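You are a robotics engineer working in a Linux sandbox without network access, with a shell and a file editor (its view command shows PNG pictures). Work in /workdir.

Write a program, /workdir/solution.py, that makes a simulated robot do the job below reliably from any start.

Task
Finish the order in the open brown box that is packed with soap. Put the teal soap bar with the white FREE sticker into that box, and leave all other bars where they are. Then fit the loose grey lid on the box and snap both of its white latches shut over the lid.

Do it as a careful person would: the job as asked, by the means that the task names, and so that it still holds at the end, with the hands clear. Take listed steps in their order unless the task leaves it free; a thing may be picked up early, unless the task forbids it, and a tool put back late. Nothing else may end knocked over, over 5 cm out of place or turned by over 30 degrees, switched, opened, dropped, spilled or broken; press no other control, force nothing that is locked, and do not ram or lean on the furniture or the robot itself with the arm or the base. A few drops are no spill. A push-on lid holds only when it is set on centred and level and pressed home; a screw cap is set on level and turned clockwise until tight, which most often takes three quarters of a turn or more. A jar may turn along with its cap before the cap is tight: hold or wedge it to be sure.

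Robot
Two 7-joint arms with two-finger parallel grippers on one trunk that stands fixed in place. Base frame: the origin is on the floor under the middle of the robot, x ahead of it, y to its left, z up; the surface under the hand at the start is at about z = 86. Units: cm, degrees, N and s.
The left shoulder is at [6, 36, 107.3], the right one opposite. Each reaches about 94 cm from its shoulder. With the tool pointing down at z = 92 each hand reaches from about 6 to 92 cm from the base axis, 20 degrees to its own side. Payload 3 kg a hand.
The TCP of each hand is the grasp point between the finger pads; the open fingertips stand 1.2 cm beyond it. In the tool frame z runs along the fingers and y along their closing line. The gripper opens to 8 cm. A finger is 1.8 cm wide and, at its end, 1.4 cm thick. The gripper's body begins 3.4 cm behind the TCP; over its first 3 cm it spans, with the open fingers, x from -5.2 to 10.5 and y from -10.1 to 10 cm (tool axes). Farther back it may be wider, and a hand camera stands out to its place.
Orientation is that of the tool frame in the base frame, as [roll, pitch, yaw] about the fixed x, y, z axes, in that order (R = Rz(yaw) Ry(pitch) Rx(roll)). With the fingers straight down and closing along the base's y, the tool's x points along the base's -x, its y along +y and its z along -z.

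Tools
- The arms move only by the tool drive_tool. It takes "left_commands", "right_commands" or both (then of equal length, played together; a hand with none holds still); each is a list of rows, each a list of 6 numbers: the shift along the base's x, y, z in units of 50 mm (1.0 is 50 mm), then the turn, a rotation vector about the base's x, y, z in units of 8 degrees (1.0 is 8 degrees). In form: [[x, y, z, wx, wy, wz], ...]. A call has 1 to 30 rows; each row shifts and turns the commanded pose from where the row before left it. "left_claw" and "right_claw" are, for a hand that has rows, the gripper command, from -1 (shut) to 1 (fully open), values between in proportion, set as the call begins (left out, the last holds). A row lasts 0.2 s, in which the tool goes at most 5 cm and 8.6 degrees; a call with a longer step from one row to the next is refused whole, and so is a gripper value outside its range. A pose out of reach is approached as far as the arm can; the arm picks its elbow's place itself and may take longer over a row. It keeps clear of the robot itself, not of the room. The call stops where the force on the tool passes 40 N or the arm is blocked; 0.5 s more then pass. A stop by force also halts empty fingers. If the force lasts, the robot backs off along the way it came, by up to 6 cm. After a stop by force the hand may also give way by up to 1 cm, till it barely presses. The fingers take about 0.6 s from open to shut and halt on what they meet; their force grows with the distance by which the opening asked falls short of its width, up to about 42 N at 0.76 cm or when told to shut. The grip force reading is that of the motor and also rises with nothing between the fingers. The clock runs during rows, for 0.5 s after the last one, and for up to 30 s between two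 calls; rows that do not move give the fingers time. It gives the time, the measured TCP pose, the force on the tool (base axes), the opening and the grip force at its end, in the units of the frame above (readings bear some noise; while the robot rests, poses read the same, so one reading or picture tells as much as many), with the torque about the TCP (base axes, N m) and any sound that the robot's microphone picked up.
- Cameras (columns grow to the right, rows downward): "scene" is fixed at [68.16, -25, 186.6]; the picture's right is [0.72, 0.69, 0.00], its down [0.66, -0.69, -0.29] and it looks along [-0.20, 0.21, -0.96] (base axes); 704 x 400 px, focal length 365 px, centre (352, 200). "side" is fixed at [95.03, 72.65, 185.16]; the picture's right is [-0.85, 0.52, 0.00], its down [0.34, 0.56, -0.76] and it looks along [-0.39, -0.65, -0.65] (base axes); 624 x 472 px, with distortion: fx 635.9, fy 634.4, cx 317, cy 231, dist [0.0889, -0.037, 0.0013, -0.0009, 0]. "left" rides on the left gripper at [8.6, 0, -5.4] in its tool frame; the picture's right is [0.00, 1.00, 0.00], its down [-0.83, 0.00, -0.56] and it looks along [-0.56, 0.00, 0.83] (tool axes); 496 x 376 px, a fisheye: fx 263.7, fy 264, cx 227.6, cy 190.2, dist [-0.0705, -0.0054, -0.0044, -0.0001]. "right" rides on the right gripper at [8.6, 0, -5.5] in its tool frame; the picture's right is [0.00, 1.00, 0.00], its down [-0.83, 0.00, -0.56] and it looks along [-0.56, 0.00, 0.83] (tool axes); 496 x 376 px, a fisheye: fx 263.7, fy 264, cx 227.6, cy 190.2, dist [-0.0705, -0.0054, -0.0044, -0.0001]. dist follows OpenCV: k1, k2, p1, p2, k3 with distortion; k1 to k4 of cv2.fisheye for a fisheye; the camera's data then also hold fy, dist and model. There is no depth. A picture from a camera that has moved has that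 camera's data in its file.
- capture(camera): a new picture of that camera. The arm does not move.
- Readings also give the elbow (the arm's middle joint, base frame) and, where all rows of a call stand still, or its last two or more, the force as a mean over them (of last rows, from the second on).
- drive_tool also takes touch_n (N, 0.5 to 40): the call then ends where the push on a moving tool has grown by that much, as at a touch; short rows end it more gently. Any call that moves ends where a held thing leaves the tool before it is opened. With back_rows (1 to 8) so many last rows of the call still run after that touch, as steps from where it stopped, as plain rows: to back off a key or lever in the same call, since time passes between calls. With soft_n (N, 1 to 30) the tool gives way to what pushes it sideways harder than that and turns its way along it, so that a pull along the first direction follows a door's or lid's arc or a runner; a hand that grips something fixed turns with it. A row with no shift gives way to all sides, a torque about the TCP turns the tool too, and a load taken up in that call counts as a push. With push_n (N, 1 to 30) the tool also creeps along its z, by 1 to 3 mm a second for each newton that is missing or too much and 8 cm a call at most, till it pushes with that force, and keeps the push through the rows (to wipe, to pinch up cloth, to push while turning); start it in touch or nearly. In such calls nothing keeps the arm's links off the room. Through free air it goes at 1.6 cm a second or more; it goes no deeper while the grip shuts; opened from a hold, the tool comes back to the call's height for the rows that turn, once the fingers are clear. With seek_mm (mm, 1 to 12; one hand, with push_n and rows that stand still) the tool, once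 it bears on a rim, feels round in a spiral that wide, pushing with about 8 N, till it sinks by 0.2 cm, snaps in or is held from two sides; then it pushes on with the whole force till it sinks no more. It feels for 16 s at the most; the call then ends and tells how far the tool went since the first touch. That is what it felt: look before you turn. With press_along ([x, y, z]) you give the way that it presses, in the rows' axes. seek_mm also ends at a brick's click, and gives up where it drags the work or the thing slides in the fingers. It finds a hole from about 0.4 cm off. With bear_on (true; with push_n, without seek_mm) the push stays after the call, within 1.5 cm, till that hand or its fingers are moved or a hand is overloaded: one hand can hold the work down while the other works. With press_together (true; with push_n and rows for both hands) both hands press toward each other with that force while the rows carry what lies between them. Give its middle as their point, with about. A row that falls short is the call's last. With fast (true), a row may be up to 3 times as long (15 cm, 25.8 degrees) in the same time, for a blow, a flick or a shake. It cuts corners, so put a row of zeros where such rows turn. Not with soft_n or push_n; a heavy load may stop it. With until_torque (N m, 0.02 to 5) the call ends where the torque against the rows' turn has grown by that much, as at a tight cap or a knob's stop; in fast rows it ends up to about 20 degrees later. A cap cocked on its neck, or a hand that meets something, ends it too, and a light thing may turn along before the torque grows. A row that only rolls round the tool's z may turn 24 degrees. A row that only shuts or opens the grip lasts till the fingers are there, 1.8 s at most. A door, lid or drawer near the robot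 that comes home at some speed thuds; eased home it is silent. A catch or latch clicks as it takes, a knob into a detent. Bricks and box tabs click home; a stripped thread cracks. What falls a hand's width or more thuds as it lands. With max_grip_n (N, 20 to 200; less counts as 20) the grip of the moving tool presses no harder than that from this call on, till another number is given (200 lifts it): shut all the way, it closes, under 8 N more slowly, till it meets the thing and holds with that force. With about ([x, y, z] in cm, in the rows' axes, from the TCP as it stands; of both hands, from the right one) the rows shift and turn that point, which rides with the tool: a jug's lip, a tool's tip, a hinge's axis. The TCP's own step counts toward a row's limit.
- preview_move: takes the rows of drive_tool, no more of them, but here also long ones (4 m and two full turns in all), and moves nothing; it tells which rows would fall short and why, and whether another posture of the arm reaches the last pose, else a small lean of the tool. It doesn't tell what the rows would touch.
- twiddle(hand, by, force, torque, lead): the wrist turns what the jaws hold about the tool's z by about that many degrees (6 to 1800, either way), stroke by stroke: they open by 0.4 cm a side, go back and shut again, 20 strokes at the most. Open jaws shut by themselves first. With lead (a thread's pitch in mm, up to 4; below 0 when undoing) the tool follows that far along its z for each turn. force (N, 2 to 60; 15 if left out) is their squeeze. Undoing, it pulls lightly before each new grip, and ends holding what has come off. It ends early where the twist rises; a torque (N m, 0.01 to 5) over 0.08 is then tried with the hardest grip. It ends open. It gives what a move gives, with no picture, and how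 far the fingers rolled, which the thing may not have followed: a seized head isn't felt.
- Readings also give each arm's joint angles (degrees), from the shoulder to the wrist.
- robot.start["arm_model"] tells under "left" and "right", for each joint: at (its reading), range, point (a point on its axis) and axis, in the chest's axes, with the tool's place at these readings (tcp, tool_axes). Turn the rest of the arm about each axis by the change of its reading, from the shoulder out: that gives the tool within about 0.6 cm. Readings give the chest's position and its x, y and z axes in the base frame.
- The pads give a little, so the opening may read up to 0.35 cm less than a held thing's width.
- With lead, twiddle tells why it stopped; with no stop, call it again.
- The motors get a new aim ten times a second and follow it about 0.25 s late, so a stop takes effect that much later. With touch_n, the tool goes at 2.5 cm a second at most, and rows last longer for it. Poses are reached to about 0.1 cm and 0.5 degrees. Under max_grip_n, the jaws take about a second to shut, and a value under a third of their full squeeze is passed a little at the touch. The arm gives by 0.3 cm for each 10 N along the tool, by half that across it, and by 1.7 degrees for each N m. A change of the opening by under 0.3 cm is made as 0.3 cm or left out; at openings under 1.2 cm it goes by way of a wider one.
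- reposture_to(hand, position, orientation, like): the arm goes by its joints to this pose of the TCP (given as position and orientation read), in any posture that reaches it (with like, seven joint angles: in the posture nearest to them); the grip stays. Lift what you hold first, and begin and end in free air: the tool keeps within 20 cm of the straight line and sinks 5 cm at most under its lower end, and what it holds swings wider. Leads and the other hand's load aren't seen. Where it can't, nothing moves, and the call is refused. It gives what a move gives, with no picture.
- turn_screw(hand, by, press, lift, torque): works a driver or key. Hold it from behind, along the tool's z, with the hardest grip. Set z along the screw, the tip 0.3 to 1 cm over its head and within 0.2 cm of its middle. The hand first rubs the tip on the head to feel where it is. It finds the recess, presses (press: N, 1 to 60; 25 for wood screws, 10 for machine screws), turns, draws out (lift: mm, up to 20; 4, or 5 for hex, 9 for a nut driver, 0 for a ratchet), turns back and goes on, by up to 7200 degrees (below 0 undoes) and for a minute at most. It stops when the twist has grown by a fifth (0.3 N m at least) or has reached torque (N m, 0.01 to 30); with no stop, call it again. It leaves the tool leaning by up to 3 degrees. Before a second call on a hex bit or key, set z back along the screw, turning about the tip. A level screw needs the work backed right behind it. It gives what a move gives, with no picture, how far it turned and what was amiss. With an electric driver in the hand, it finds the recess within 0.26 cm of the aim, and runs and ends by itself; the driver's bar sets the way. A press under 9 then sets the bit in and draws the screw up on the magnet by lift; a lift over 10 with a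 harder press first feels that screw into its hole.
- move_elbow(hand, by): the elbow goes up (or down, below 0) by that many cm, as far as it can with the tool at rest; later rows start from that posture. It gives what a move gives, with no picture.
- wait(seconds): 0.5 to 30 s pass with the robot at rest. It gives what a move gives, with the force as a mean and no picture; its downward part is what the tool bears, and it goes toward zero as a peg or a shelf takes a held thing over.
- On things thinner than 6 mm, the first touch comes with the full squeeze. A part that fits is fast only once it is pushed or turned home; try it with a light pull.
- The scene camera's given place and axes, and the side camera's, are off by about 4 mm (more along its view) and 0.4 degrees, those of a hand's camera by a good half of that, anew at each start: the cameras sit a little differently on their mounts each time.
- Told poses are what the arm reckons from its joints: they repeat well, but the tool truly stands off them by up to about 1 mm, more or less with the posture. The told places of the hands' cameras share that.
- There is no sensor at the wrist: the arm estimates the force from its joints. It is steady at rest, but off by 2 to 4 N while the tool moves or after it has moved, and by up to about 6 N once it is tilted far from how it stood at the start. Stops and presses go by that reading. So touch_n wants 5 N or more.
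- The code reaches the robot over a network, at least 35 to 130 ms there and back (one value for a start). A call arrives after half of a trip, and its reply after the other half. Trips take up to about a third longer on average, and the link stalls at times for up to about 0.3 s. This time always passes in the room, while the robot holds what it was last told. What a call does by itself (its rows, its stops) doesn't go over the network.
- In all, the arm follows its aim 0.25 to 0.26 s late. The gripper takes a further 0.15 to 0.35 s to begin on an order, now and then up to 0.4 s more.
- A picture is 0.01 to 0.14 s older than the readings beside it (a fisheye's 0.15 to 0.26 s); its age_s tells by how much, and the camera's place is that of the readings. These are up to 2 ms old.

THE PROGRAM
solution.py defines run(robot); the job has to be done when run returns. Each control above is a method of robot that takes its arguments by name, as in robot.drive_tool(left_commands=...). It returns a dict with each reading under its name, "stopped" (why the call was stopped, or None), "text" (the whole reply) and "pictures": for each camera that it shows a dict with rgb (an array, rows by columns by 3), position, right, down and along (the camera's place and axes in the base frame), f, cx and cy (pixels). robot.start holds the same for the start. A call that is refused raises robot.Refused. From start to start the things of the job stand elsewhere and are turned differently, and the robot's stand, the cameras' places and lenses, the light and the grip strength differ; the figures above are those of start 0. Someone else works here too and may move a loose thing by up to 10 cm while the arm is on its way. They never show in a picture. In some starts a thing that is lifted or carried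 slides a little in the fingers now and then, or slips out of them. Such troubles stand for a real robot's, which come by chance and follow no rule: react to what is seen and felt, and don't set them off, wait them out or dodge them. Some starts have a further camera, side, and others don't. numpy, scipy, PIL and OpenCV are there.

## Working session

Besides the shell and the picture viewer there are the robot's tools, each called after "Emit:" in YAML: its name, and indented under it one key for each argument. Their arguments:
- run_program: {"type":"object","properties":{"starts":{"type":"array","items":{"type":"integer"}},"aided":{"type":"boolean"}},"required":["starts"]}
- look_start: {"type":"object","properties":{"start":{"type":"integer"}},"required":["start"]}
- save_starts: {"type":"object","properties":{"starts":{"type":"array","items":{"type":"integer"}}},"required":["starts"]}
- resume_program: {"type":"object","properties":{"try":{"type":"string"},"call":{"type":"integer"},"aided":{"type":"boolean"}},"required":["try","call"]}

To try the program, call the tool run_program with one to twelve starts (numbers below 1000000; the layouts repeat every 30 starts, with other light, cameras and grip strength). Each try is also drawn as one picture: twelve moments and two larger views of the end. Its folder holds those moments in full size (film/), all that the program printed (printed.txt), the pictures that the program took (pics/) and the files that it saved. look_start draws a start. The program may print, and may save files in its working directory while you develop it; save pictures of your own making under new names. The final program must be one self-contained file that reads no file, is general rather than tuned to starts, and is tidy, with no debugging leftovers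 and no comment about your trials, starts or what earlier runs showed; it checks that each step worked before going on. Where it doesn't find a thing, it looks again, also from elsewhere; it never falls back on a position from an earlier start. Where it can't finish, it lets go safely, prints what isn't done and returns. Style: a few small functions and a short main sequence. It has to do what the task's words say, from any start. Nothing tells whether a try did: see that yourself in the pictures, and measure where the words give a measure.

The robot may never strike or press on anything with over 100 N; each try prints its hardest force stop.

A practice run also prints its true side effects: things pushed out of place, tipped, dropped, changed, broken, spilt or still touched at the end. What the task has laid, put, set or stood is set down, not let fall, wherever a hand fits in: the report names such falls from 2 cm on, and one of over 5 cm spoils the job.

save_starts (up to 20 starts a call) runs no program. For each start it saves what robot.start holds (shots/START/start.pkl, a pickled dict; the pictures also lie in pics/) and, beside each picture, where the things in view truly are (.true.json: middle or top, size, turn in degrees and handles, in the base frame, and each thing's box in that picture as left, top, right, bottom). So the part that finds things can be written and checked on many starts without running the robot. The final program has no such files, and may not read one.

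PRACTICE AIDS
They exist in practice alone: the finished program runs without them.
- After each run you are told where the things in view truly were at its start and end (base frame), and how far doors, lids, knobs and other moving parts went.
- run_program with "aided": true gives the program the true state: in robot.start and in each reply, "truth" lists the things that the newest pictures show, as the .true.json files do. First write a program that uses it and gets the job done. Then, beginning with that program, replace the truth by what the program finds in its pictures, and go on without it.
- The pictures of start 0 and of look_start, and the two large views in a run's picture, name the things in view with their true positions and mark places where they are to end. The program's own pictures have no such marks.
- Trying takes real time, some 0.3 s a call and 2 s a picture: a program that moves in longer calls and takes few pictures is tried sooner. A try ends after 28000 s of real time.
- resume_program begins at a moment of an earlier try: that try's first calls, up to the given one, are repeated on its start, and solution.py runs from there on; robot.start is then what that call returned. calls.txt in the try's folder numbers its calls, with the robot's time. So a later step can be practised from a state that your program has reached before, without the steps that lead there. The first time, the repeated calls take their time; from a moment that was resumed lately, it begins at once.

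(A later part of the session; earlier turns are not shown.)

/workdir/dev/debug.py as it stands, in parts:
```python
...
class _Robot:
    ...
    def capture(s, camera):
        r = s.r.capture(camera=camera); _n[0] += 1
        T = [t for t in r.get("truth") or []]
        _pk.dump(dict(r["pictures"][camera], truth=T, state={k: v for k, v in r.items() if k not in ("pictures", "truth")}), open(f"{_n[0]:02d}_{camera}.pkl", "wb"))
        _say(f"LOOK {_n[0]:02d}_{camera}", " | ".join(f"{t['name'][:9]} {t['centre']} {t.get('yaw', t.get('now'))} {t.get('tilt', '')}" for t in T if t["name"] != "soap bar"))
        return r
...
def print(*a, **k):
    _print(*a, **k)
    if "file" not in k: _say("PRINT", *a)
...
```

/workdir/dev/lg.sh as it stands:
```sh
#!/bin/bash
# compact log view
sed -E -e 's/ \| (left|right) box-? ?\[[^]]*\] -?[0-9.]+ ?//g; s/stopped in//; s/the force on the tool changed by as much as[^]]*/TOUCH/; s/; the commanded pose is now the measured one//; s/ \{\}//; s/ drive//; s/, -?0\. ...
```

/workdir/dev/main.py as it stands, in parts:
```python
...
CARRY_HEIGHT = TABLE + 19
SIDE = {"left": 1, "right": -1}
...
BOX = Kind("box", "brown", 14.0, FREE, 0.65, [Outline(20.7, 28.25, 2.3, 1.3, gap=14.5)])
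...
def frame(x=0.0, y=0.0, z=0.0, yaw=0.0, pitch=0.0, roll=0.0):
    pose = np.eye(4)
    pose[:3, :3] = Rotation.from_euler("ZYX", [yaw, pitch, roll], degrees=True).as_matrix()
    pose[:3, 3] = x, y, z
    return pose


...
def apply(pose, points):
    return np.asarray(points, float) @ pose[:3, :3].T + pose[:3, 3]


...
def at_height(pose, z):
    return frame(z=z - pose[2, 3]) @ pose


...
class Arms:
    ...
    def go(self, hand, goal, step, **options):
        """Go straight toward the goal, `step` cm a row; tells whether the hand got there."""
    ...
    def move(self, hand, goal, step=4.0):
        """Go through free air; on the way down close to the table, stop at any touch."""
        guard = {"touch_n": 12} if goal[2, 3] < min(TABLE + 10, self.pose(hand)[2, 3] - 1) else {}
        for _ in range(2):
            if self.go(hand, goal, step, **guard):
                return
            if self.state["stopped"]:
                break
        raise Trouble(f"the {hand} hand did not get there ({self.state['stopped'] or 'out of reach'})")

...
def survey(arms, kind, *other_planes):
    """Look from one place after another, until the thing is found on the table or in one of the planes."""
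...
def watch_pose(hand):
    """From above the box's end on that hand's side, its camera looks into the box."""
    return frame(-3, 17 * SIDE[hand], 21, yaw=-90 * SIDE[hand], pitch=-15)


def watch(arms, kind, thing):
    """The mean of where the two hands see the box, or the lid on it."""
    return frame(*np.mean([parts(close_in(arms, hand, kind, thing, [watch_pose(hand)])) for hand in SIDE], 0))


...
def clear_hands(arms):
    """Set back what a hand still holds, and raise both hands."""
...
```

View /workdir/runs/018_start225/film.png

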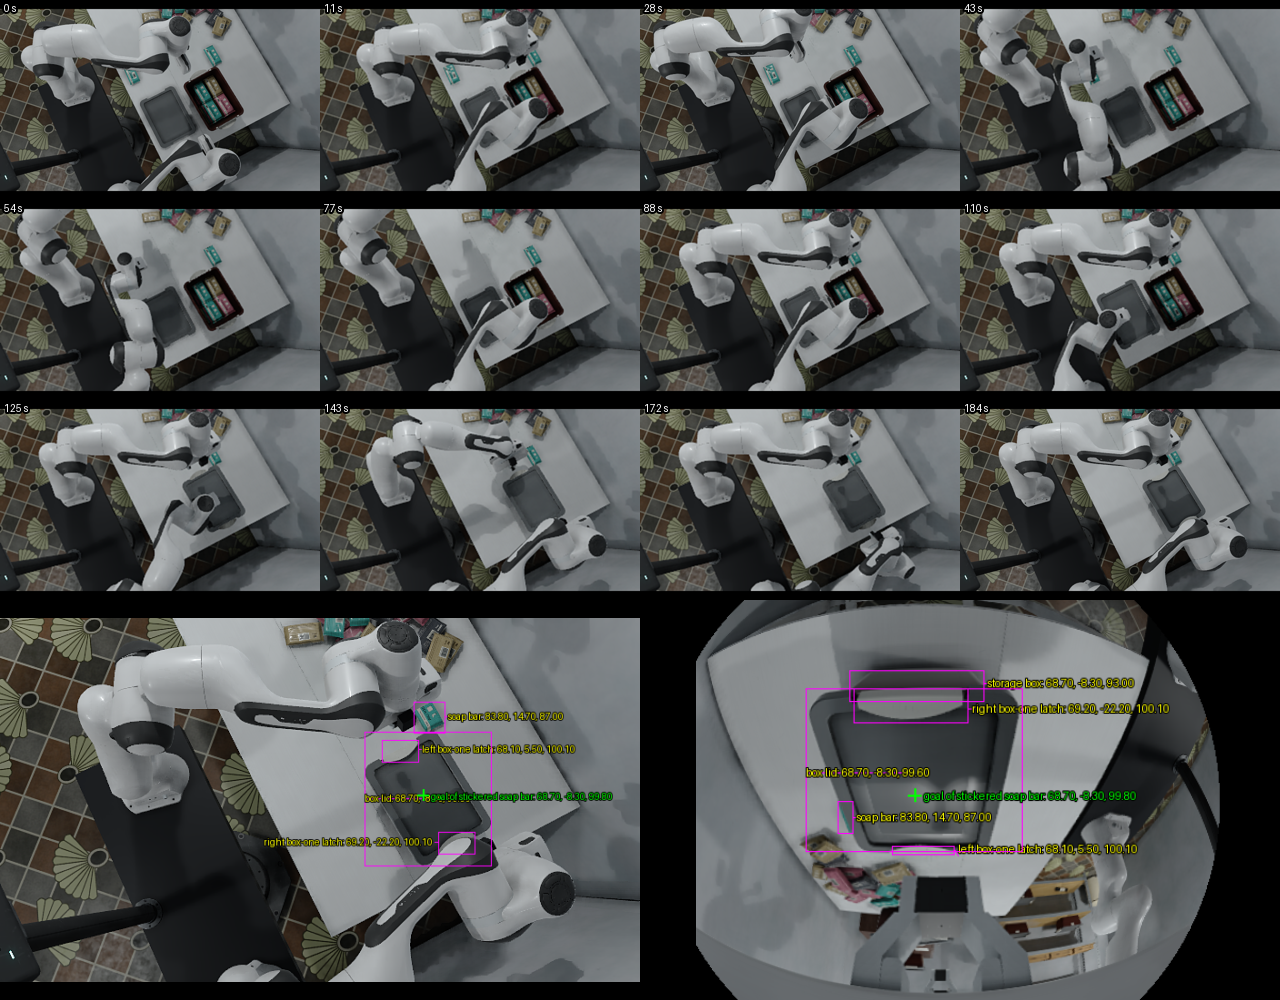

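```bash
cd /workdir && bash dev/lg.sh runs/018_start203/log.txt | sed -E 's/el \[[^]]*\]//' | cut -c1-150 | awk '/121.7/{f=1} f' | grep -vE "^LOOK" | sed -n 1,40p; ls dev; cat dev/droptest.py; grep -n "65.41\|drive_tool" runs/018_start203/calls.txt | sed -n 30,50p | cut -c1-150
```

```text
 left n=10 t 121.7 [65.41,6.88,105.08] [-179.9,-0.1,92.1] F [-0.6,0.9,0.5] op 0.0  ['heard: thud',' row 4 (left hand): the held thing left the tool']
PRINT pack_bar: what the left hand held slipped out
 left n=2 t 122.7 [65.4,6.9,112.95] [-179.9,-0.1,92.1] F [1.6,-0.5,0.4] op 0.0  
 left n=15 t 126.4 [47.95,23.99,123.01] [179.8,-15.1,-179.8] F [1.1,0.1,-0.4] op 0.0  
 right n=18 t 130.6 [48.02,-14.06,122.93] [-179.8,-14.8,179.7] F [-1.2,-0.9,-0.3] op 8.01  
  locate box [68.34,-13.26,100.0,2.13] (3.9s)
 left n=17 t 138.2 [64.63,3.59,121.03] [179.9,14.8,91.8] F [-0.4,0.8,1.2] op 0.0  
  locate box [68.89,-12.9,100.0,2.54] (1.2s)
 right n=18 t 143.6 [66.05,-30.45,120.96] [-180.0,14.9,-87.9] F [0.5,-1.3,0.6] op 8.01  
  locate box [68.6,-13.68,100.0,2.11] (1.0s)
  watch box [68.74,-13.29,100.0,2.33] (16.5s)
  bar_in_box False 0.25 (0.3s)
  bar_in_box False -0.11 (0.3s)
 left n=17 t 149.3 [48.02,23.97,123.0] [179.9,-14.8,-179.7] F [0.2,-2.6,1.1] op 0.0  
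 right n=18 t 153.6 [48.02,-14.07,122.91] [-179.7,-15.2,180.0] F [-0.2,-0.1,1.6] op 8.01  
  locate bar [65.27,11.07,88.1,1.52] (6.8s)
 right n=18 t 164.9 [66.42,-30.5,120.97] [-180.0,15.3,-87.5] F [-1.7,-0.4,0.8] op 8.01  
 left n=1 {'left_claw': 1.0} t 166.3 [48.02,23.98,123.09] [-179.8,-15.1,-179.9] F [-0.4,-0.2,1.5] op 7.96  
 left n=15 t 170.1 [65.25,11.11,110.9] [-179.9,0.2,91.3] F [0.3,-0.7,2.4] op 7.96  
 left n=3 t 171.3 [65.25,11.06,102.07] [-179.9,0.2,91.4] F [-2.4,0.4,0.0] op 7.96  
  locate bar [65.58,10.28,88.1,-177.97] (0.4s)
 left n=3 {'touch_n': 12} t 176.4 [65.63,10.27,92.14] [180.0,0.0,92.2] F [1.2,-1.0,3.0] op 7.96  
  locate bar [65.55,10.2,88.1,-177.89] (0.6s)
 left n=1 {'touch_n': 12} t 178.2 [65.51,10.25,91.01] [179.9,0.0,92.2] F [0.0,0.2,0.1] op 7.96  
 left n=9 {'touch_n': 8} t 180.6 [65.52,10.02,87.34] [180.0,0.0,92.2] F [-1.0,-1.9,0.9] op 7.96  
 left n=1 {'left_claw': -1.0} t 182.3 [65.54,10.06,87.32] [180.0,0.0,92.2] F [0.3,-0.7,0.0] op 6.08  
 left n=4 t 183.7 [65.49,10.13,95.33] [180.0,0.0,92.2] F [0.0,0.1,0.9] op 6.08  
 left n=5 t 185.3 [65.1,14.6,105.04] [180.0,0.0,92.2] F [0.4,0.1,-2.7] op 6.08  
 left n=10 t 187.9 [66.03,-8.4,104.92] [180.0,0.0,92.3] F [0.2,-1.3,0.5] op 6.08  
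 left n=30 {'touch_n': 6} t 194.6 [66.04,-8.45,96.66] [-179.9,0.1,92.2] F [-1.1,0.2,0.6] op 6.08  [" row 30 (left hand): TOUCH]
 left n=1 {'left_claw': 0.9199999999999999} t 195.6 [66.03,-8.46,96.69] [179.9,-0.2,92.2] F [-0.6,-0.4,1.8] op 7.67  
 left n=3 t 196.8 [65.98,-8.46,104.69] [179.8,-0.3,92.2] F [-0.5,1.4,2.1] op 7.67  
 left n=2 t 197.9 [66.07,-8.31,112.01] [179.3,0.7,92.4] F [-0.5,-0.5,1.2] op 7.67  
  bar_in_box True 0.25 (0.2s)
 left n=15 t 201.8 [48.04,23.85,122.91] [-179.9,-14.8,-179.7] F [-0.2,-1.2,1.6] op 7.67  
 right n=18 t 205.9 [48.02,-14.02,122.94] [-179.7,-15.1,-180.0] F [0.3,-1.4,1.1] op 8.01  
  locate lid [43.92,-9.59,87.4,0.12] (4.4s)
 left n=17 t 214.6 [65.06,3.57,121.13] [179.5,14.8,92.0] F [-1.7,-0.3,0.1] op 7.67  
 right n=1 {'right_claw': 0.19999999999999996} t 215.8 [48.04,-14.03,122.94] [-179.8,-15.1,-179.8] F [1.3,-1.1,0.0] op 4.81  
 right n=16 t 219.6 [41.0,-13.58,111.4] [-180.0,0.0,-90.0] F [0.2,-1.5,1.9] op 4.81  
base.py
debug.py
droptest.py
droptest2.py
e1.py
e2.py
e3.py
e4.py
e5.py
geo.py
h.py
lg.sh
main.py
main_v1.py
ov.py
sheet.py
sm.py
t_fit.pkl
t_fit.py
t_fit2.py
t_in.py
t_st.pkl
t_st.py
t_st2.py
tbar.py
tbar2.py
tdims.py
tlid.py
trel.py
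vis.py

# ---- development test: open the fingers at a chosen place of the carry, then go on
def run(robot):
    arms = Arms(_Robot(robot))
    box = watch(arms, BOX, survey(arms, BOX))
    k = int(round(robot.start["left_position"][0] * 100 + robot.start["left_position"][1] * 100)) % 4
    hand = pick_lid(arms, box)
    x = (-3, -16, -13, -8)[k]
    arms.move(hand, at_height(box @ frame(x) @ rim_grip(hand, -10), CARRY_HEIGHT), 2.5)
    print("drop at", x)
    arms.grip(hand, 6); arms.drive(hand, [[0] * 6] * 5); arms.taken_from.clear()
    clear_hands(arms)
    with suppress(Trouble):
        attempt(fit_lid, arms, box)
        print("fitted")
54:54 115.4 s drive_tool
55:55 116.8 s drive_tool
56:56 120.2 s drive_tool
57:57 121.7 s drive_tool
58:58 122.7 s drive_tool
59:59 126.4 s drive_tool
60:60 130.6 s drive_tool
64:64 138.2 s drive_tool
66:66 143.6 s drive_tool
70:70 149.3 s drive_tool
71:71 153.6 s drive_tool
75:75 164.9 s drive_tool
76:76 166.3 s drive_tool
77:77 170.1 s drive_tool
78:78 171.3 s drive_tool
80:80 176.4 s drive_tool
82:82 178.2 s drive_tool
83:83 180.6 s drive_tool
84:84 182.3 s drive_tool
85:85 183.7 s drive_tool
86:86 185.3 s drive_tool
```

```bash
cd /workdir && python3 - <<'E'
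s=open('dev/main.py').read()
a='''        with suppress(Trouble):
            clear_hands(arms)
    raise'''
b='''        for _ in range(2):
            with suppress(Trouble):
                clear_hands(arms)
    raise'''
assert s.count(a)==1
open('dev/main.py','w').write(s.replace(a,b))
E
cat > dev/droptest3.py <<'E'

# ---- development test: drop the bar at several places over the rim, look where it lands
def run(robot):
    arms = Arms(_Robot(robot))
    rng = np.random.default_rng(int(robot.start["left_position"][0] * 100 + robot.start["left_position"][1] * 1000))
    box = watch(arms, BOX, survey(arms, BOX))
    for y in (22.5, 21, 19.5, 18, 16.5, 15) if rng.random() < .5 else (rng.uniform(9, 14.5),):
        y += rng.uniform(-.7, .7)
        try:
            hand = attempt1(pick_bar, arms, box)
        except Trouble as t:
            print("stuck:", t); break
        side = SIDE[hand]
        for yy in (28, y + 1):
            arms.move(hand, at_height(box @ frame(-2.5, yy, yaw=-90 * side), CARRY_HEIGHT), 2.5)
        arms.taken_from.clear()
        try: arms.go(hand, at_height(box @ frame(-2.5, y - 6, yaw=-90 * side), CARRY_HEIGHT), 2.5, **{hand + "_claw": 1})
        except Trouble: pass
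        arms.move(hand, box @ watch_pose(hand))
        r = arms.robot.capture(camera=hand)
        t = [t for t in r["truth"] if t["name"].startswith("stick")]
        print(f"drop at {y:.1f}:", [(np.round(apply(inv(box), t["centre"]), 1).tolist(), t["yaw"], t["tilt"]) for t in t])
    with suppress(Trouble): clear_hands(arms)
def attempt1(step, arms, *d):
    try: return step(arms, *d)
    except Trouble as t:
        print(t); clear_hands(arms); return step(arms, *d)
E
cat dev/main.py dev/debug.py dev/droptest3.py > solution.py; python3 - <<'E'
import pickle,glob,numpy as np
for f in sorted(glob.glob('shots/*/start.pkl'),key=lambda f:int(f.split('/')[1])):
    s=pickle.load(open(f,'rb')); rng=np.random.default_rng(int(s["left_position"][0]*100+s["left_position"][1]*1000))
    print(f.split('/')[1], 'out' if rng.random()<.5 else round(rng.uniform(9,14.5)+rng.uniform(-.7,.7),1),end='; ')
E
```

```text
0 out; 1 13.3; 2 12.1; 3 out; 4 out; 5 9.0; 6 12.9; 7 9.9; 8 10.1; 9 13.7; 10 out; 11 out; 12 14.9; 13 out; 14 10.3; 15 11.6; 16 9.5; 17 10.4; 18 out; 19 11.9; 20 out; 21 out; 22 out; 23 14.3; 24 out; 25 9.6; 26 12.6; 27 8.9; 28 out; 29 13.1; 
```

Emit:
run_program:
  starts: [0,4,10,12,9,2,8]
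  aided: true

```text
start 0: the program ran to its end; ended at 138 s after 70 calls; force stops 0; side effects: packed mint top was dropped, not set down; stickered soap bar was let fall 18 cm into its place; picture: runs/019_start0/film.png
truly, at the start (base frame, cm): stickered soap bar middle [47.8, 16.0, 87.0], turned 30.0 degrees; storage box middle [68.7, -13.3, 93.0], turned -88.0 degrees; left box-one latch middle [68.1, 1.6, 98.2], turned to 170.0 degrees (shut 0.0, open 170.0); right box-one latch middle [69.2, -28.1, 98.2], turned to 170.0 degrees (shut 0.0, open 170.0); soap bar middle [66.6, -18.9, 93.6], turned -87.0 degrees; soap bar middle [66.0, -19.1, 91.5], turned -88.0 degrees; soap bar middle [73.8, -18.7, 93.7], turned -86.0 degrees; soap bar middle [65.6, -19.2, 89.4], turned -88.0 degrees; soap bar middle [73.5, -18.9, 91.6], turned -87.0 degrees; soap bar middle [66.2, -7.4, 93.6], turned -88.0 degrees; soap bar middle [65.2, -19.2, 87.3], turned -88.0 degrees; soap bar middle [73.1, -19.0, 89.5], turned -87.0 degrees; soap bar middle [73.4, -7.0, 93.7], turned -89.0 degrees; soap bar middle [65.5, -7.5, 91.5], turned -88.0 degrees; soap bar middle [78.1, 35.4, 88.4], turned -150.0 degrees; soap bar middle [72.6, -18.9, 87.4], turned -86.0 degrees
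truly, at the end (base frame, cm): stickered soap bar middle [60.8, 12.8, 87.0], turned -25.0 degrees; storage box middle [68.7, -13.3, 93.0], turned -88.0 degrees; left box-one latch middle [68.1, 1.6, 98.2], turned to 170.0 degrees (shut 0.0, open 170.0); right box-one latch middle [69.2, -28.1, 98.2], turned to 170.0 degrees (shut 0.0, open 170.0); soap bar middle [66.6, -18.9, 93.6], turned -87.0 degrees; soap bar middle [66.0, -19.1, 91.5], turned -88.0 degrees; box lid middle [44.0, -10.0, 86.7], turned -90.0 degrees; soap bar middle [66.2, -7.4, 93.6], turned -88.0 degrees; soap bar middle [65.6, -19.2, 89.4], turned -88.0 degrees; soap bar middle [65.5, -7.5, 91.5], turned -88.0 degrees; soap bar middle [65.2, -19.2, 87.3], turned -88.0 degrees; soap bar middle [73.8, -18.7, 93.7], turned -86.0 degrees; soap bar middle [65.1, -7.6, 89.4], turned -88.0 degrees; soap bar middle [73.4, -18.9, 91.6], turned -87.0 degrees; soap bar middle [64.8, -7.6, 87.3], turned -88.0 degrees; soap bar middle [73.4, -7.0, 93.7], turned -89.0 degrees
truly, parts that move: left box-one latch turns from 0 (shut) to 170 (open) degrees: 170 at the start, 170 to 170 on the way, 170 at the end; right box-one latch turns from 0 (shut) to 170 (open) degrees: 170 at the start, 170 to 170 on the way, 170 at the end
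drop at 22.9: [([-7.0, 26.0, -13.0], -25.0, 180)]
the bar is nowhere to be seen
stuck: the bar is nowhere to be seen

start 4: the program ran to its end; ended at 122 s after 54 calls; force stops 0; side effects: packed mint top was dropped, not set down; stickered soap bar was let fall 17 cm into its place; picture: runs/019_start4/film.png
truly, at the start (base frame, cm): stickered soap bar middle [59.4, 32.0, 87.0], turned -178.0 degrees; storage box middle [73.7, -13.3, 93.0], turned -88.0 degrees; left box-one latch middle [73.1, 1.6, 98.2], turned to 170.0 degrees (shut 0.0, open 170.0); right box-one latch middle [74.2, -28.1, 98.2], turned to 170.0 degrees (shut 0.0, open 170.0); soap bar middle [71.6, -19.0, 93.6], turned -87.0 degrees; box lid middle [49.0, -10.0, 86.7], turned -90.0 degrees; soap bar middle [71.0, -19.1, 91.5], turned -88.0 degrees; soap bar middle [71.2, -7.4, 93.6], turned -88.0 degrees; soap bar middle [70.6, -19.2, 89.4], turned -88.0 degrees; soap bar middle [70.5, -7.5, 91.5], turned -88.0 degrees; soap bar middle [70.2, -19.2, 87.3], turned -88.0 degrees; soap bar middle [78.8, -18.7, 93.7], turned -86.0 degrees; soap bar middle [70.1, -7.6, 89.4], turned -88.0 degrees
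truly, at the end (base frame, cm): stickered soap bar middle [74.3, 8.0, 87.0], turned 110.0 degrees; storage box middle [73.7, -13.3, 93.0], turned -88.0 degrees; left box-one latch middle [73.1, 1.6, 98.2], turned to 170.0 degrees (shut 0.0, open 170.0); right box-one latch middle [74.2, -28.1, 98.2], turned to 170.0 degrees (shut 0.0, open 170.0); soap bar middle [78.3, -7.0, 93.6], turned -89.0 degrees; soap bar middle [71.2, -7.4, 93.6], turned -88.0 degrees; soap bar middle [77.9, -7.2, 91.5], turned -88.0 degrees; soap bar middle [70.5, -7.5, 91.5], turned -88.0 degrees; soap bar middle [77.5, -7.2, 89.4], turned -89.0 degrees; soap bar middle [70.1, -7.6, 89.4], turned -88.0 degrees; soap bar middle [88.8, 9.7, 87.0], turned -89.0 degrees; soap bar middle [71.6, -19.0, 93.6], turned -87.0 degrees; soap bar middle [69.8, -7.6, 87.3], turned -88.0 degrees; soap bar middle [78.8, -18.8, 93.6], turned -87.0 degrees; soap bar middle [71.0, -19.1, 91.5], turned -88.0 degrees; soap bar middle [78.4, -18.9, 91.5], turned -87.0 degrees
truly, parts that move: left box-one latch turns from 0 (shut) to 170 (open) degrees: 170 at the start, 170 to 170 on the way, 170 at the end; right box-one latch turns from 0 (shut) to 170 (open) degrees: 170 at the start, 170 to 170 on the way, 170 at the end
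drop at 22.8: [([1.3, 21.2, -13.0], 110.0, 0)]
the left hand did not get there (stopped in row 3 (left hand): the force on the tool changed by as much as was asked; the commanded pose now lies on the row's line, as far along as the tool got)
stuck: the left hand did not get there (stopped in row 3 (left hand): the force on the tool changed by as much as was asked; the commanded pose now lies on the row's line, as far along as the tool got)

start 10: the program ran to its end; ended at 147 s after 74 calls; force stops 0; side effects: packed mint top was dropped, not set down; stickered soap bar was let fall 17 cm into its place; picture: runs/019_start10/film.png
truly, at the start (base frame, cm): stickered soap bar middle [38.7, 24.3, 87.0], turned -144.0 degrees; storage box middle [68.7, -13.2, 93.0], turned -88.0 degrees; left box-one latch middle [68.1, 1.6, 98.2], turned to 170.0 degrees (shut 0.0, open 170.0); right box-one latch middle [69.2, -28.1, 98.2], turned to 170.0 degrees (shut 0.0, open 170.0); soap bar middle [66.6, -18.9, 93.6], turned -87.0 degrees; soap bar middle [66.0, -19.1, 91.5], turned -88.0 degrees; soap bar middle [65.6, -19.2, 89.4], turned -88.0 degrees; soap bar middle [73.9, -18.7, 93.7], turned -86.0 degrees; soap bar middle [65.2, -19.2, 87.3], turned -88.0 degrees; soap bar middle [73.5, -18.9, 91.6], turned -87.0 degrees; soap bar middle [66.2, -7.3, 93.6], turned -88.0 degrees; soap bar middle [73.1, -19.0, 89.5], turned -87.0 degrees; soap bar middle [65.5, -7.5, 91.5], turned -88.0 degrees; soap bar middle [78.1, 35.5, 88.4], turned -150.0 degrees; box lid middle [44.0, -10.0, 86.7], turned -90.0 degrees; soap bar middle [73.4, -7.0, 93.7], turned -89.0 degrees
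truly, at the end (base frame, cm): stickered soap bar middle [64.1, 12.5, 87.0], turned 110.0 degrees; storage box middle [68.7, -13.2, 93.0], turned -88.0 degrees; left box-one latch middle [68.1, 1.6, 98.2], turned to 170.0 degrees (shut 0.0, open 170.0); right box-one latch middle [69.2, -28.1, 98.2], turned to 170.0 degrees (shut 0.0, open 170.0); soap bar middle [66.6, -18.9, 93.6], turned -87.0 degrees; soap bar middle [66.0, -19.1, 91.5], turned -88.0 degrees; box lid middle [44.0, -10.0, 86.7], turned -90.0 degrees; soap bar middle [66.2, -7.3, 93.6], turned -88.0 degrees; soap bar middle [65.6, -19.2, 89.4], turned -88.0 degrees; soap bar middle [65.5, -7.5, 91.5], turned -88.0 degrees; soap bar middle [65.2, -19.2, 87.3], turned -88.0 degrees; soap bar middle [73.8, -18.7, 93.7], turned -86.0 degrees; soap bar middle [65.1, -7.6, 89.4], turned -88.0 degrees; soap bar middle [73.5, -18.9, 91.6], turned -87.0 degrees; soap bar middle [64.8, -7.6, 87.3], turned -88.0 degrees; soap bar middle [73.4, -7.0, 93.7], turned -89.0 degrees
truly, parts that move: left box-one latch turns from 0 (shut) to 170 (open) degrees: 170 at the start, 170 to 170 on the way, 170 at the end; right box-one latch turns from 0 (shut) to 170 (open) degrees: 170 at the start, 170 to 170 on the way, 170 at the end
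drop at 23.1: [([-3.6, 25.8, -13.0], 110.0, 180)]
the bar is nowhere to be seen
stuck: the bar is nowhere to be seen

start 12: the program ran to its end; ended at 62 s after 30 calls; force stops 0; side effects: packed mint top was dropped, not set down; stickered soap bar was let fall 8 cm into its place; picture: runs/019_start12/film.png
truly, at the start (base frame, cm): stickered soap bar middle [31.8, 16.5, 87.0], turned -25.0 degrees; storage box middle [63.7, -8.3, 93.0], turned -88.0 degrees; left box-one latch middle [63.1, 6.6, 98.2], turned to 170.0 degrees (shut 0.0, open 170.0); right box-one latch middle [64.2, -23.1, 98.2], turned to 170.0 degrees (shut 0.0, open 170.0); soap bar middle [61.6, -13.9, 93.6], turned -87.0 degrees; soap bar middle [61.0, -14.1, 91.5], turned -88.0 degrees; soap bar middle [60.6, -14.2, 89.4], turned -88.0 degrees; soap bar middle [68.9, -13.7, 93.7], turned -86.0 degrees; soap bar middle [68.5, -13.9, 91.6], turned -87.0 degrees; soap bar middle [61.2, -2.4, 93.6], turned -88.0 degrees; soap bar middle [60.2, -14.2, 87.3], turned -88.0 degrees; soap bar middle [60.5, -2.5, 91.5], turned -88.0 degrees; soap bar middle [68.1, -14.0, 89.5], turned -87.0 degrees; soap bar middle [60.1, -2.6, 89.4], turned -88.0 degrees; soap bar middle [68.4, -2.0, 93.7], turned -89.0 degrees; box lid middle [39.0, -5.0, 86.7], turned -90.0 degrees
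truly, at the end (base frame, cm): stickered soap bar middle [60.8, -1.7, 95.7], turned -88.0 degrees; storage box middle [63.7, -8.3, 93.0], turned -88.0 degrees; left box-one latch middle [63.1, 6.6, 98.2], turned to 170.0 degrees (shut 0.0, open 170.0); right box-one latch middle [64.2, -23.1, 98.2], turned to 170.0 degrees (shut 0.0, open 170.0); soap bar middle [61.2, -2.4, 93.6], turned -88.0 degrees; soap bar middle [61.6, -13.9, 93.6], turned -87.0 degrees; soap bar middle [68.4, -2.0, 93.7], turned -89.0 degrees; soap bar middle [68.8, -13.7, 93.7], turned -87.0 degrees; soap bar middle [61.0, -14.1, 91.5], turned -88.0 degrees; soap bar middle [60.5, -2.5, 91.5], turned -88.0 degrees; soap bar middle [68.4, -13.9, 91.6], turned -87.0 degrees; soap bar middle [68.0, -2.2, 91.6], turned -89.0 degrees; soap bar middle [60.6, -14.2, 89.4], turned -88.0 degrees; soap bar middle [60.1, -2.6, 89.4], turned -88.0 degrees; soap bar middle [68.0, -14.0, 89.5], turned -87.0 degrees; soap bar middle [67.6, -2.2, 89.5], turned -89.0 degrees
truly, parts that move: left box-one latch turns from 0 (shut) to 170 (open) degrees: 170 at the start, 170 to 170 on the way, 170 at the end; right box-one latch turns from 0 (shut) to 170 (open) degrees: 170 at the start, 170 to 170 on the way, 170 at the end
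drop at 14.9: [([-2.6, 6.7, -4.3], -88.0, 0)]

start 9: the program ran to its end; ended at 59 s after 30 calls; force stops 0; side effects: packed mint top was dropped, not set down; stickered soap bar was let fall 9 cm into its place; picture: runs/019_start9/film.png
truly, at the start (base frame, cm): stickered soap bar middle [39.8, 30.3, 87.0], turned 154.0 degrees; storage box middle [68.7, -13.2, 93.0], turned -88.0 degrees; left box-one latch middle [68.1, 1.6, 98.2], turned to 170.0 degrees (shut 0.0, open 170.0); right box-one latch middle [69.2, -28.1, 98.2], turned to 170.0 degrees (shut 0.0, open 170.0); soap bar middle [66.6, -18.9, 93.6], turned -87.0 degrees; soap bar middle [66.0, -19.1, 91.5], turned -88.0 degrees; soap bar middle [66.2, -7.3, 93.6], turned -88.0 degrees; soap bar middle [65.6, -19.2, 89.4], turned -88.0 degrees; soap bar middle [73.4, -7.0, 93.7], turned -89.0 degrees; soap bar middle [73.9, -18.7, 93.7], turned -86.0 degrees; soap bar middle [65.5, -7.5, 91.5], turned -88.0 degrees; soap bar middle [73.5, -18.9, 91.6], turned -87.0 degrees; soap bar middle [73.0, -7.2, 91.6], turned -89.0 degrees; soap bar middle [65.2, -19.2, 87.3], turned -88.0 degrees; soap bar middle [65.1, -7.6, 89.4], turned -88.0 degrees; soap bar middle [73.1, -19.0, 89.5], turned -87.0 degrees
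truly, at the end (base frame, cm): stickered soap bar middle [65.7, -6.7, 95.7], turned 93.0 degrees; storage box middle [68.7, -13.2, 93.0], turned -88.0 degrees; left box-one latch middle [68.1, 1.6, 98.2], turned to 170.0 degrees (shut 0.0, open 170.0); right box-one latch middle [69.2, -28.1, 98.2], turned to 170.0 degrees (shut 0.0, open 170.0); soap bar middle [66.2, -7.3, 93.6], turned -88.0 degrees; soap bar middle [66.6, -18.9, 93.6], turned -87.0 degrees; soap bar middle [73.4, -7.0, 93.7], turned -89.0 degrees; soap bar middle [73.8, -18.7, 93.7], turned -87.0 degrees; soap bar middle [65.5, -7.5, 91.5], turned -88.0 degrees; soap bar middle [66.0, -19.1, 91.5], turned -88.0 degrees; soap bar middle [73.0, -7.2, 91.6], turned -89.0 degrees; soap bar middle [73.4, -18.9, 91.6], turned -87.0 degrees; soap bar middle [65.1, -7.6, 89.4], turned -88.0 degrees; soap bar middle [65.6, -19.2, 89.4], turned -88.0 degrees; soap bar middle [72.6, -7.2, 89.5], turned -89.0 degrees; soap bar middle [73.0, -19.0, 89.5], turned -87.0 degrees
truly, parts that move: left box-one latch turns from 0 (shut) to 170 (open) degrees: 170 at the start, 170 to 170 on the way, 170 at the end; right box-one latch turns from 0 (shut) to 170 (open) degrees: 170 at the start, 170 to 170 on the way, 170 at the end
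drop at 13.7: [([-2.5, 6.8, -4.3], 93.0, 0)]

start 2: the program crashed; ended at 56 s after 26 calls; force stops 0; side effects: packed mint top was dropped, not set down; stickered soap bar was let fall 11 cm into its place; picture: runs/019_start2/film.png
truly, at the start (base frame, cm): stickered soap bar middle [58.3, 36.7, 87.0], turned -146.0 degrees; storage box middle [68.7, -8.3, 93.0], turned -88.0 degrees; left box-one latch middle [68.1, 6.6, 98.2], turned to 170.0 degrees (shut 0.0, open 170.0); right box-one latch middle [69.2, -23.1, 98.2], turned to 170.0 degrees (shut 0.0, open 170.0); soap bar middle [66.6, -13.9, 93.6], turned -87.0 degrees; soap bar middle [66.0, -14.1, 91.5], turned -88.0 degrees; soap bar middle [65.6, -14.2, 89.4], turned -88.0 degrees; soap bar middle [73.9, -13.7, 93.7], turned -86.0 degrees; soap bar middle [66.2, -2.4, 93.6], turned -88.0 degrees; soap bar middle [65.2, -14.2, 87.3], turned -88.0 degrees; soap bar middle [73.5, -13.9, 91.6], turned -87.0 degrees; soap bar middle [65.5, -2.5, 91.5], turned -88.0 degrees; box lid middle [44.0, -5.0, 86.7], turned -90.0 degrees; soap bar middle [73.1, -14.0, 89.5], turned -87.0 degrees; soap bar middle [65.1, -2.6, 89.4], turned -88.0 degrees; soap bar middle [73.4, -2.0, 93.7], turned -89.0 degrees
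truly, at the end (base frame, cm): 
truly, parts that move: left box-one latch turns from 0 (shut) to 170 (open) degrees: 170 at the start, 170 to 170 on the way, 170 at the end; right box-one latch turns from 0 (shut) to 170 (open) degrees: 170 at the start, 170 to 170 on the way, 170 at the end
Traceback (most recent call last):
  File "solution.py", line 616, in run
    arms.move(hand, at_height(box @ frame(-2.5, yy, yaw=-90 * side), CARRY_HEIGHT), 2.5)
    ~~~~~~~~~^^^^^^^^^^^^^^^^^^^^^^^^^^^^^^^^^^^^^^^^^^^^^^^^^^^^^^^^^^^^^^^^^^^^^^^^^^^
  File "solution.py", line 330, in move
    if self.go(hand, goal, step, **guard):
       ~~~~~~~^^^^^^^^^^^^^^^^^^^^^^^^^^^
  File "solution.py", line 321, in go
    self.drive(hand, rows[first:first + 30], **options)
    ~~~~~~~~~~^^^^^^^^^^^^^^^^^^^^^^^^^^^^^^^^^^^^^^^^^
  File "solution.py", line 306, in drive
    raise Trouble(f"what the {hand} hand held slipped out")
<run_path>.Trouble: what the left hand held slipped out

start 8: the program ran to its end; ended at 63 s after 30 calls; force stops 0; side effects: packed mint top was dropped, not set down; stickered soap bar was let fall 8 cm into its place; picture: runs/019_start8/film.png
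truly, at the start (base frame, cm): stickered soap bar middle [51.5, 33.3, 87.0], turned -101.0 degrees; storage box middle [63.7, -13.3, 93.0], turned -88.0 degrees; left box-one latch middle [63.1, 1.6, 98.2], turned to 170.0 degrees (shut 0.0, open 170.0); right box-one latch middle [64.2, -28.1, 98.2], turned to 170.0 degrees (shut 0.0, open 170.0); soap bar middle [61.6, -18.9, 93.6], turned -87.0 degrees; soap bar middle [61.0, -19.1, 91.5], turned -88.0 degrees; soap bar middle [68.8, -18.7, 93.7], turned -86.0 degrees; soap bar middle [60.6, -19.2, 89.4], turned -88.0 degrees; soap bar middle [68.5, -18.9, 91.6], turned -87.0 degrees; soap bar middle [60.2, -19.2, 87.3], turned -88.0 degrees; soap bar middle [61.2, -7.4, 93.6], turned -88.0 degrees; soap bar middle [68.1, -19.0, 89.5], turned -87.0 degrees; soap bar middle [60.5, -7.5, 91.5], turned -88.0 degrees; soap bar middle [67.6, -18.9, 87.4], turned -86.0 degrees
truly, at the end (base frame, cm): stickered soap bar middle [61.2, -6.5, 95.7], turned -88.0 degrees; storage box middle [63.7, -13.3, 93.0], turned -88.0 degrees; left box-one latch middle [63.1, 1.6, 98.2], turned to 170.0 degrees (shut 0.0, open 170.0); right box-one latch middle [64.2, -28.1, 98.2], turned to 170.0 degrees (shut 0.0, open 170.0); soap bar middle [61.2, -7.4, 93.6], turned -88.0 degrees; soap bar middle [61.6, -18.9, 93.6], turned -87.0 degrees; soap bar middle [68.4, -7.0, 93.7], turned -89.0 degrees; soap bar middle [68.8, -18.7, 93.7], turned -87.0 degrees; soap bar middle [60.5, -7.5, 91.5], turned -88.0 degrees; soap bar middle [61.0, -19.1, 91.5], turned -88.0 degrees; soap bar middle [68.0, -7.2, 91.6], turned -89.0 degrees; soap bar middle [68.4, -18.9, 91.6], turned -87.0 degrees; soap bar middle [60.1, -7.6, 89.4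], turned -88.0 degrees; soap bar middle [60.6, -19.2, 89.4], turned -88.0 degrees; soap bar middle [67.6, -7.2, 89.5], turned -89.0 degrees; soap bar middle [68.0, -19.0, 89.5], turned -87.0 degrees
truly, parts that move: left box-one latch turns from 0 (shut) to 170 (open) degrees: 170 at the start, 170 to 170 on the way, 170 at the end; right box-one latch turns from 0 (shut) to 170 (open) degrees: 170 at the start, 170 to 170 on the way, 170 at the end
drop at 10.1: [([-2.4, 7.0, -4.3], -88.0, 0)]
```

```bash
cd /workdir && python3 - <<'E'
import glob,re,numpy as np
rows=[];ok=[]
for f in sorted(glob.glob('runs/01*/log.txt')):
    t0=None
    for l in open(f):
        m=re.match(r" drive (\w+) n=(\d+) (\{.*\}) t (\S+) (\[.*?\]) .* op (\S+)",l)
        if not m: continue
        t,p,op=float(m[4]),np.array(eval(m[5])),float(m[6])
        if "claw': -1" in m[3] and 5.5<op<6.6: t0,last,d=t,p,0; continue
        if t0 is None: continue
        d+=np.linalg.norm(p-last); last=p
        if 'left the tool' in l and 'claw' not in m[3]: rows.append((round(t-t0,1),round(d),f[5:-8])); t0=None
        elif 'claw' in m[3]: ok.append((t-t0,d)); t0=None
print(sorted(rows)); print(len(ok),np.percentile(ok,[10,50,90],axis=0))
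E
```

```text
[(1.4, 8, '014_start1'), (1.4, 8, '018_start247'), (1.5, 8, '017_start128'), (1.6, 8, '012_start76'), (1.6, 8, '017_start128'), (1.6, 8, '018_start203'), (1.9, 8, '011_start60'), (2.5, 15, '017_start128'), (2.7, 17, '018_start247'), (2.8, 17, '014_start2'), (2.8, 17, '017_start101'), (3.0, 14, '016_start47'), (3.1, 19, '016_start60'), (3.2, 20, '019_start2'), (3.7, 26, '010_start32'), (3.9, 22, '010_start47'), (4.3, 34, '010_start39'), (4.4, 31, '018_start115'), (6.3, 46, '018_start203'), (19.3, 117, '010_start42')]
77 [[ 11.3         53.01973708]
 [ 15.1        100.36333984]
 [ 21.68       125.4160116 ]]
```

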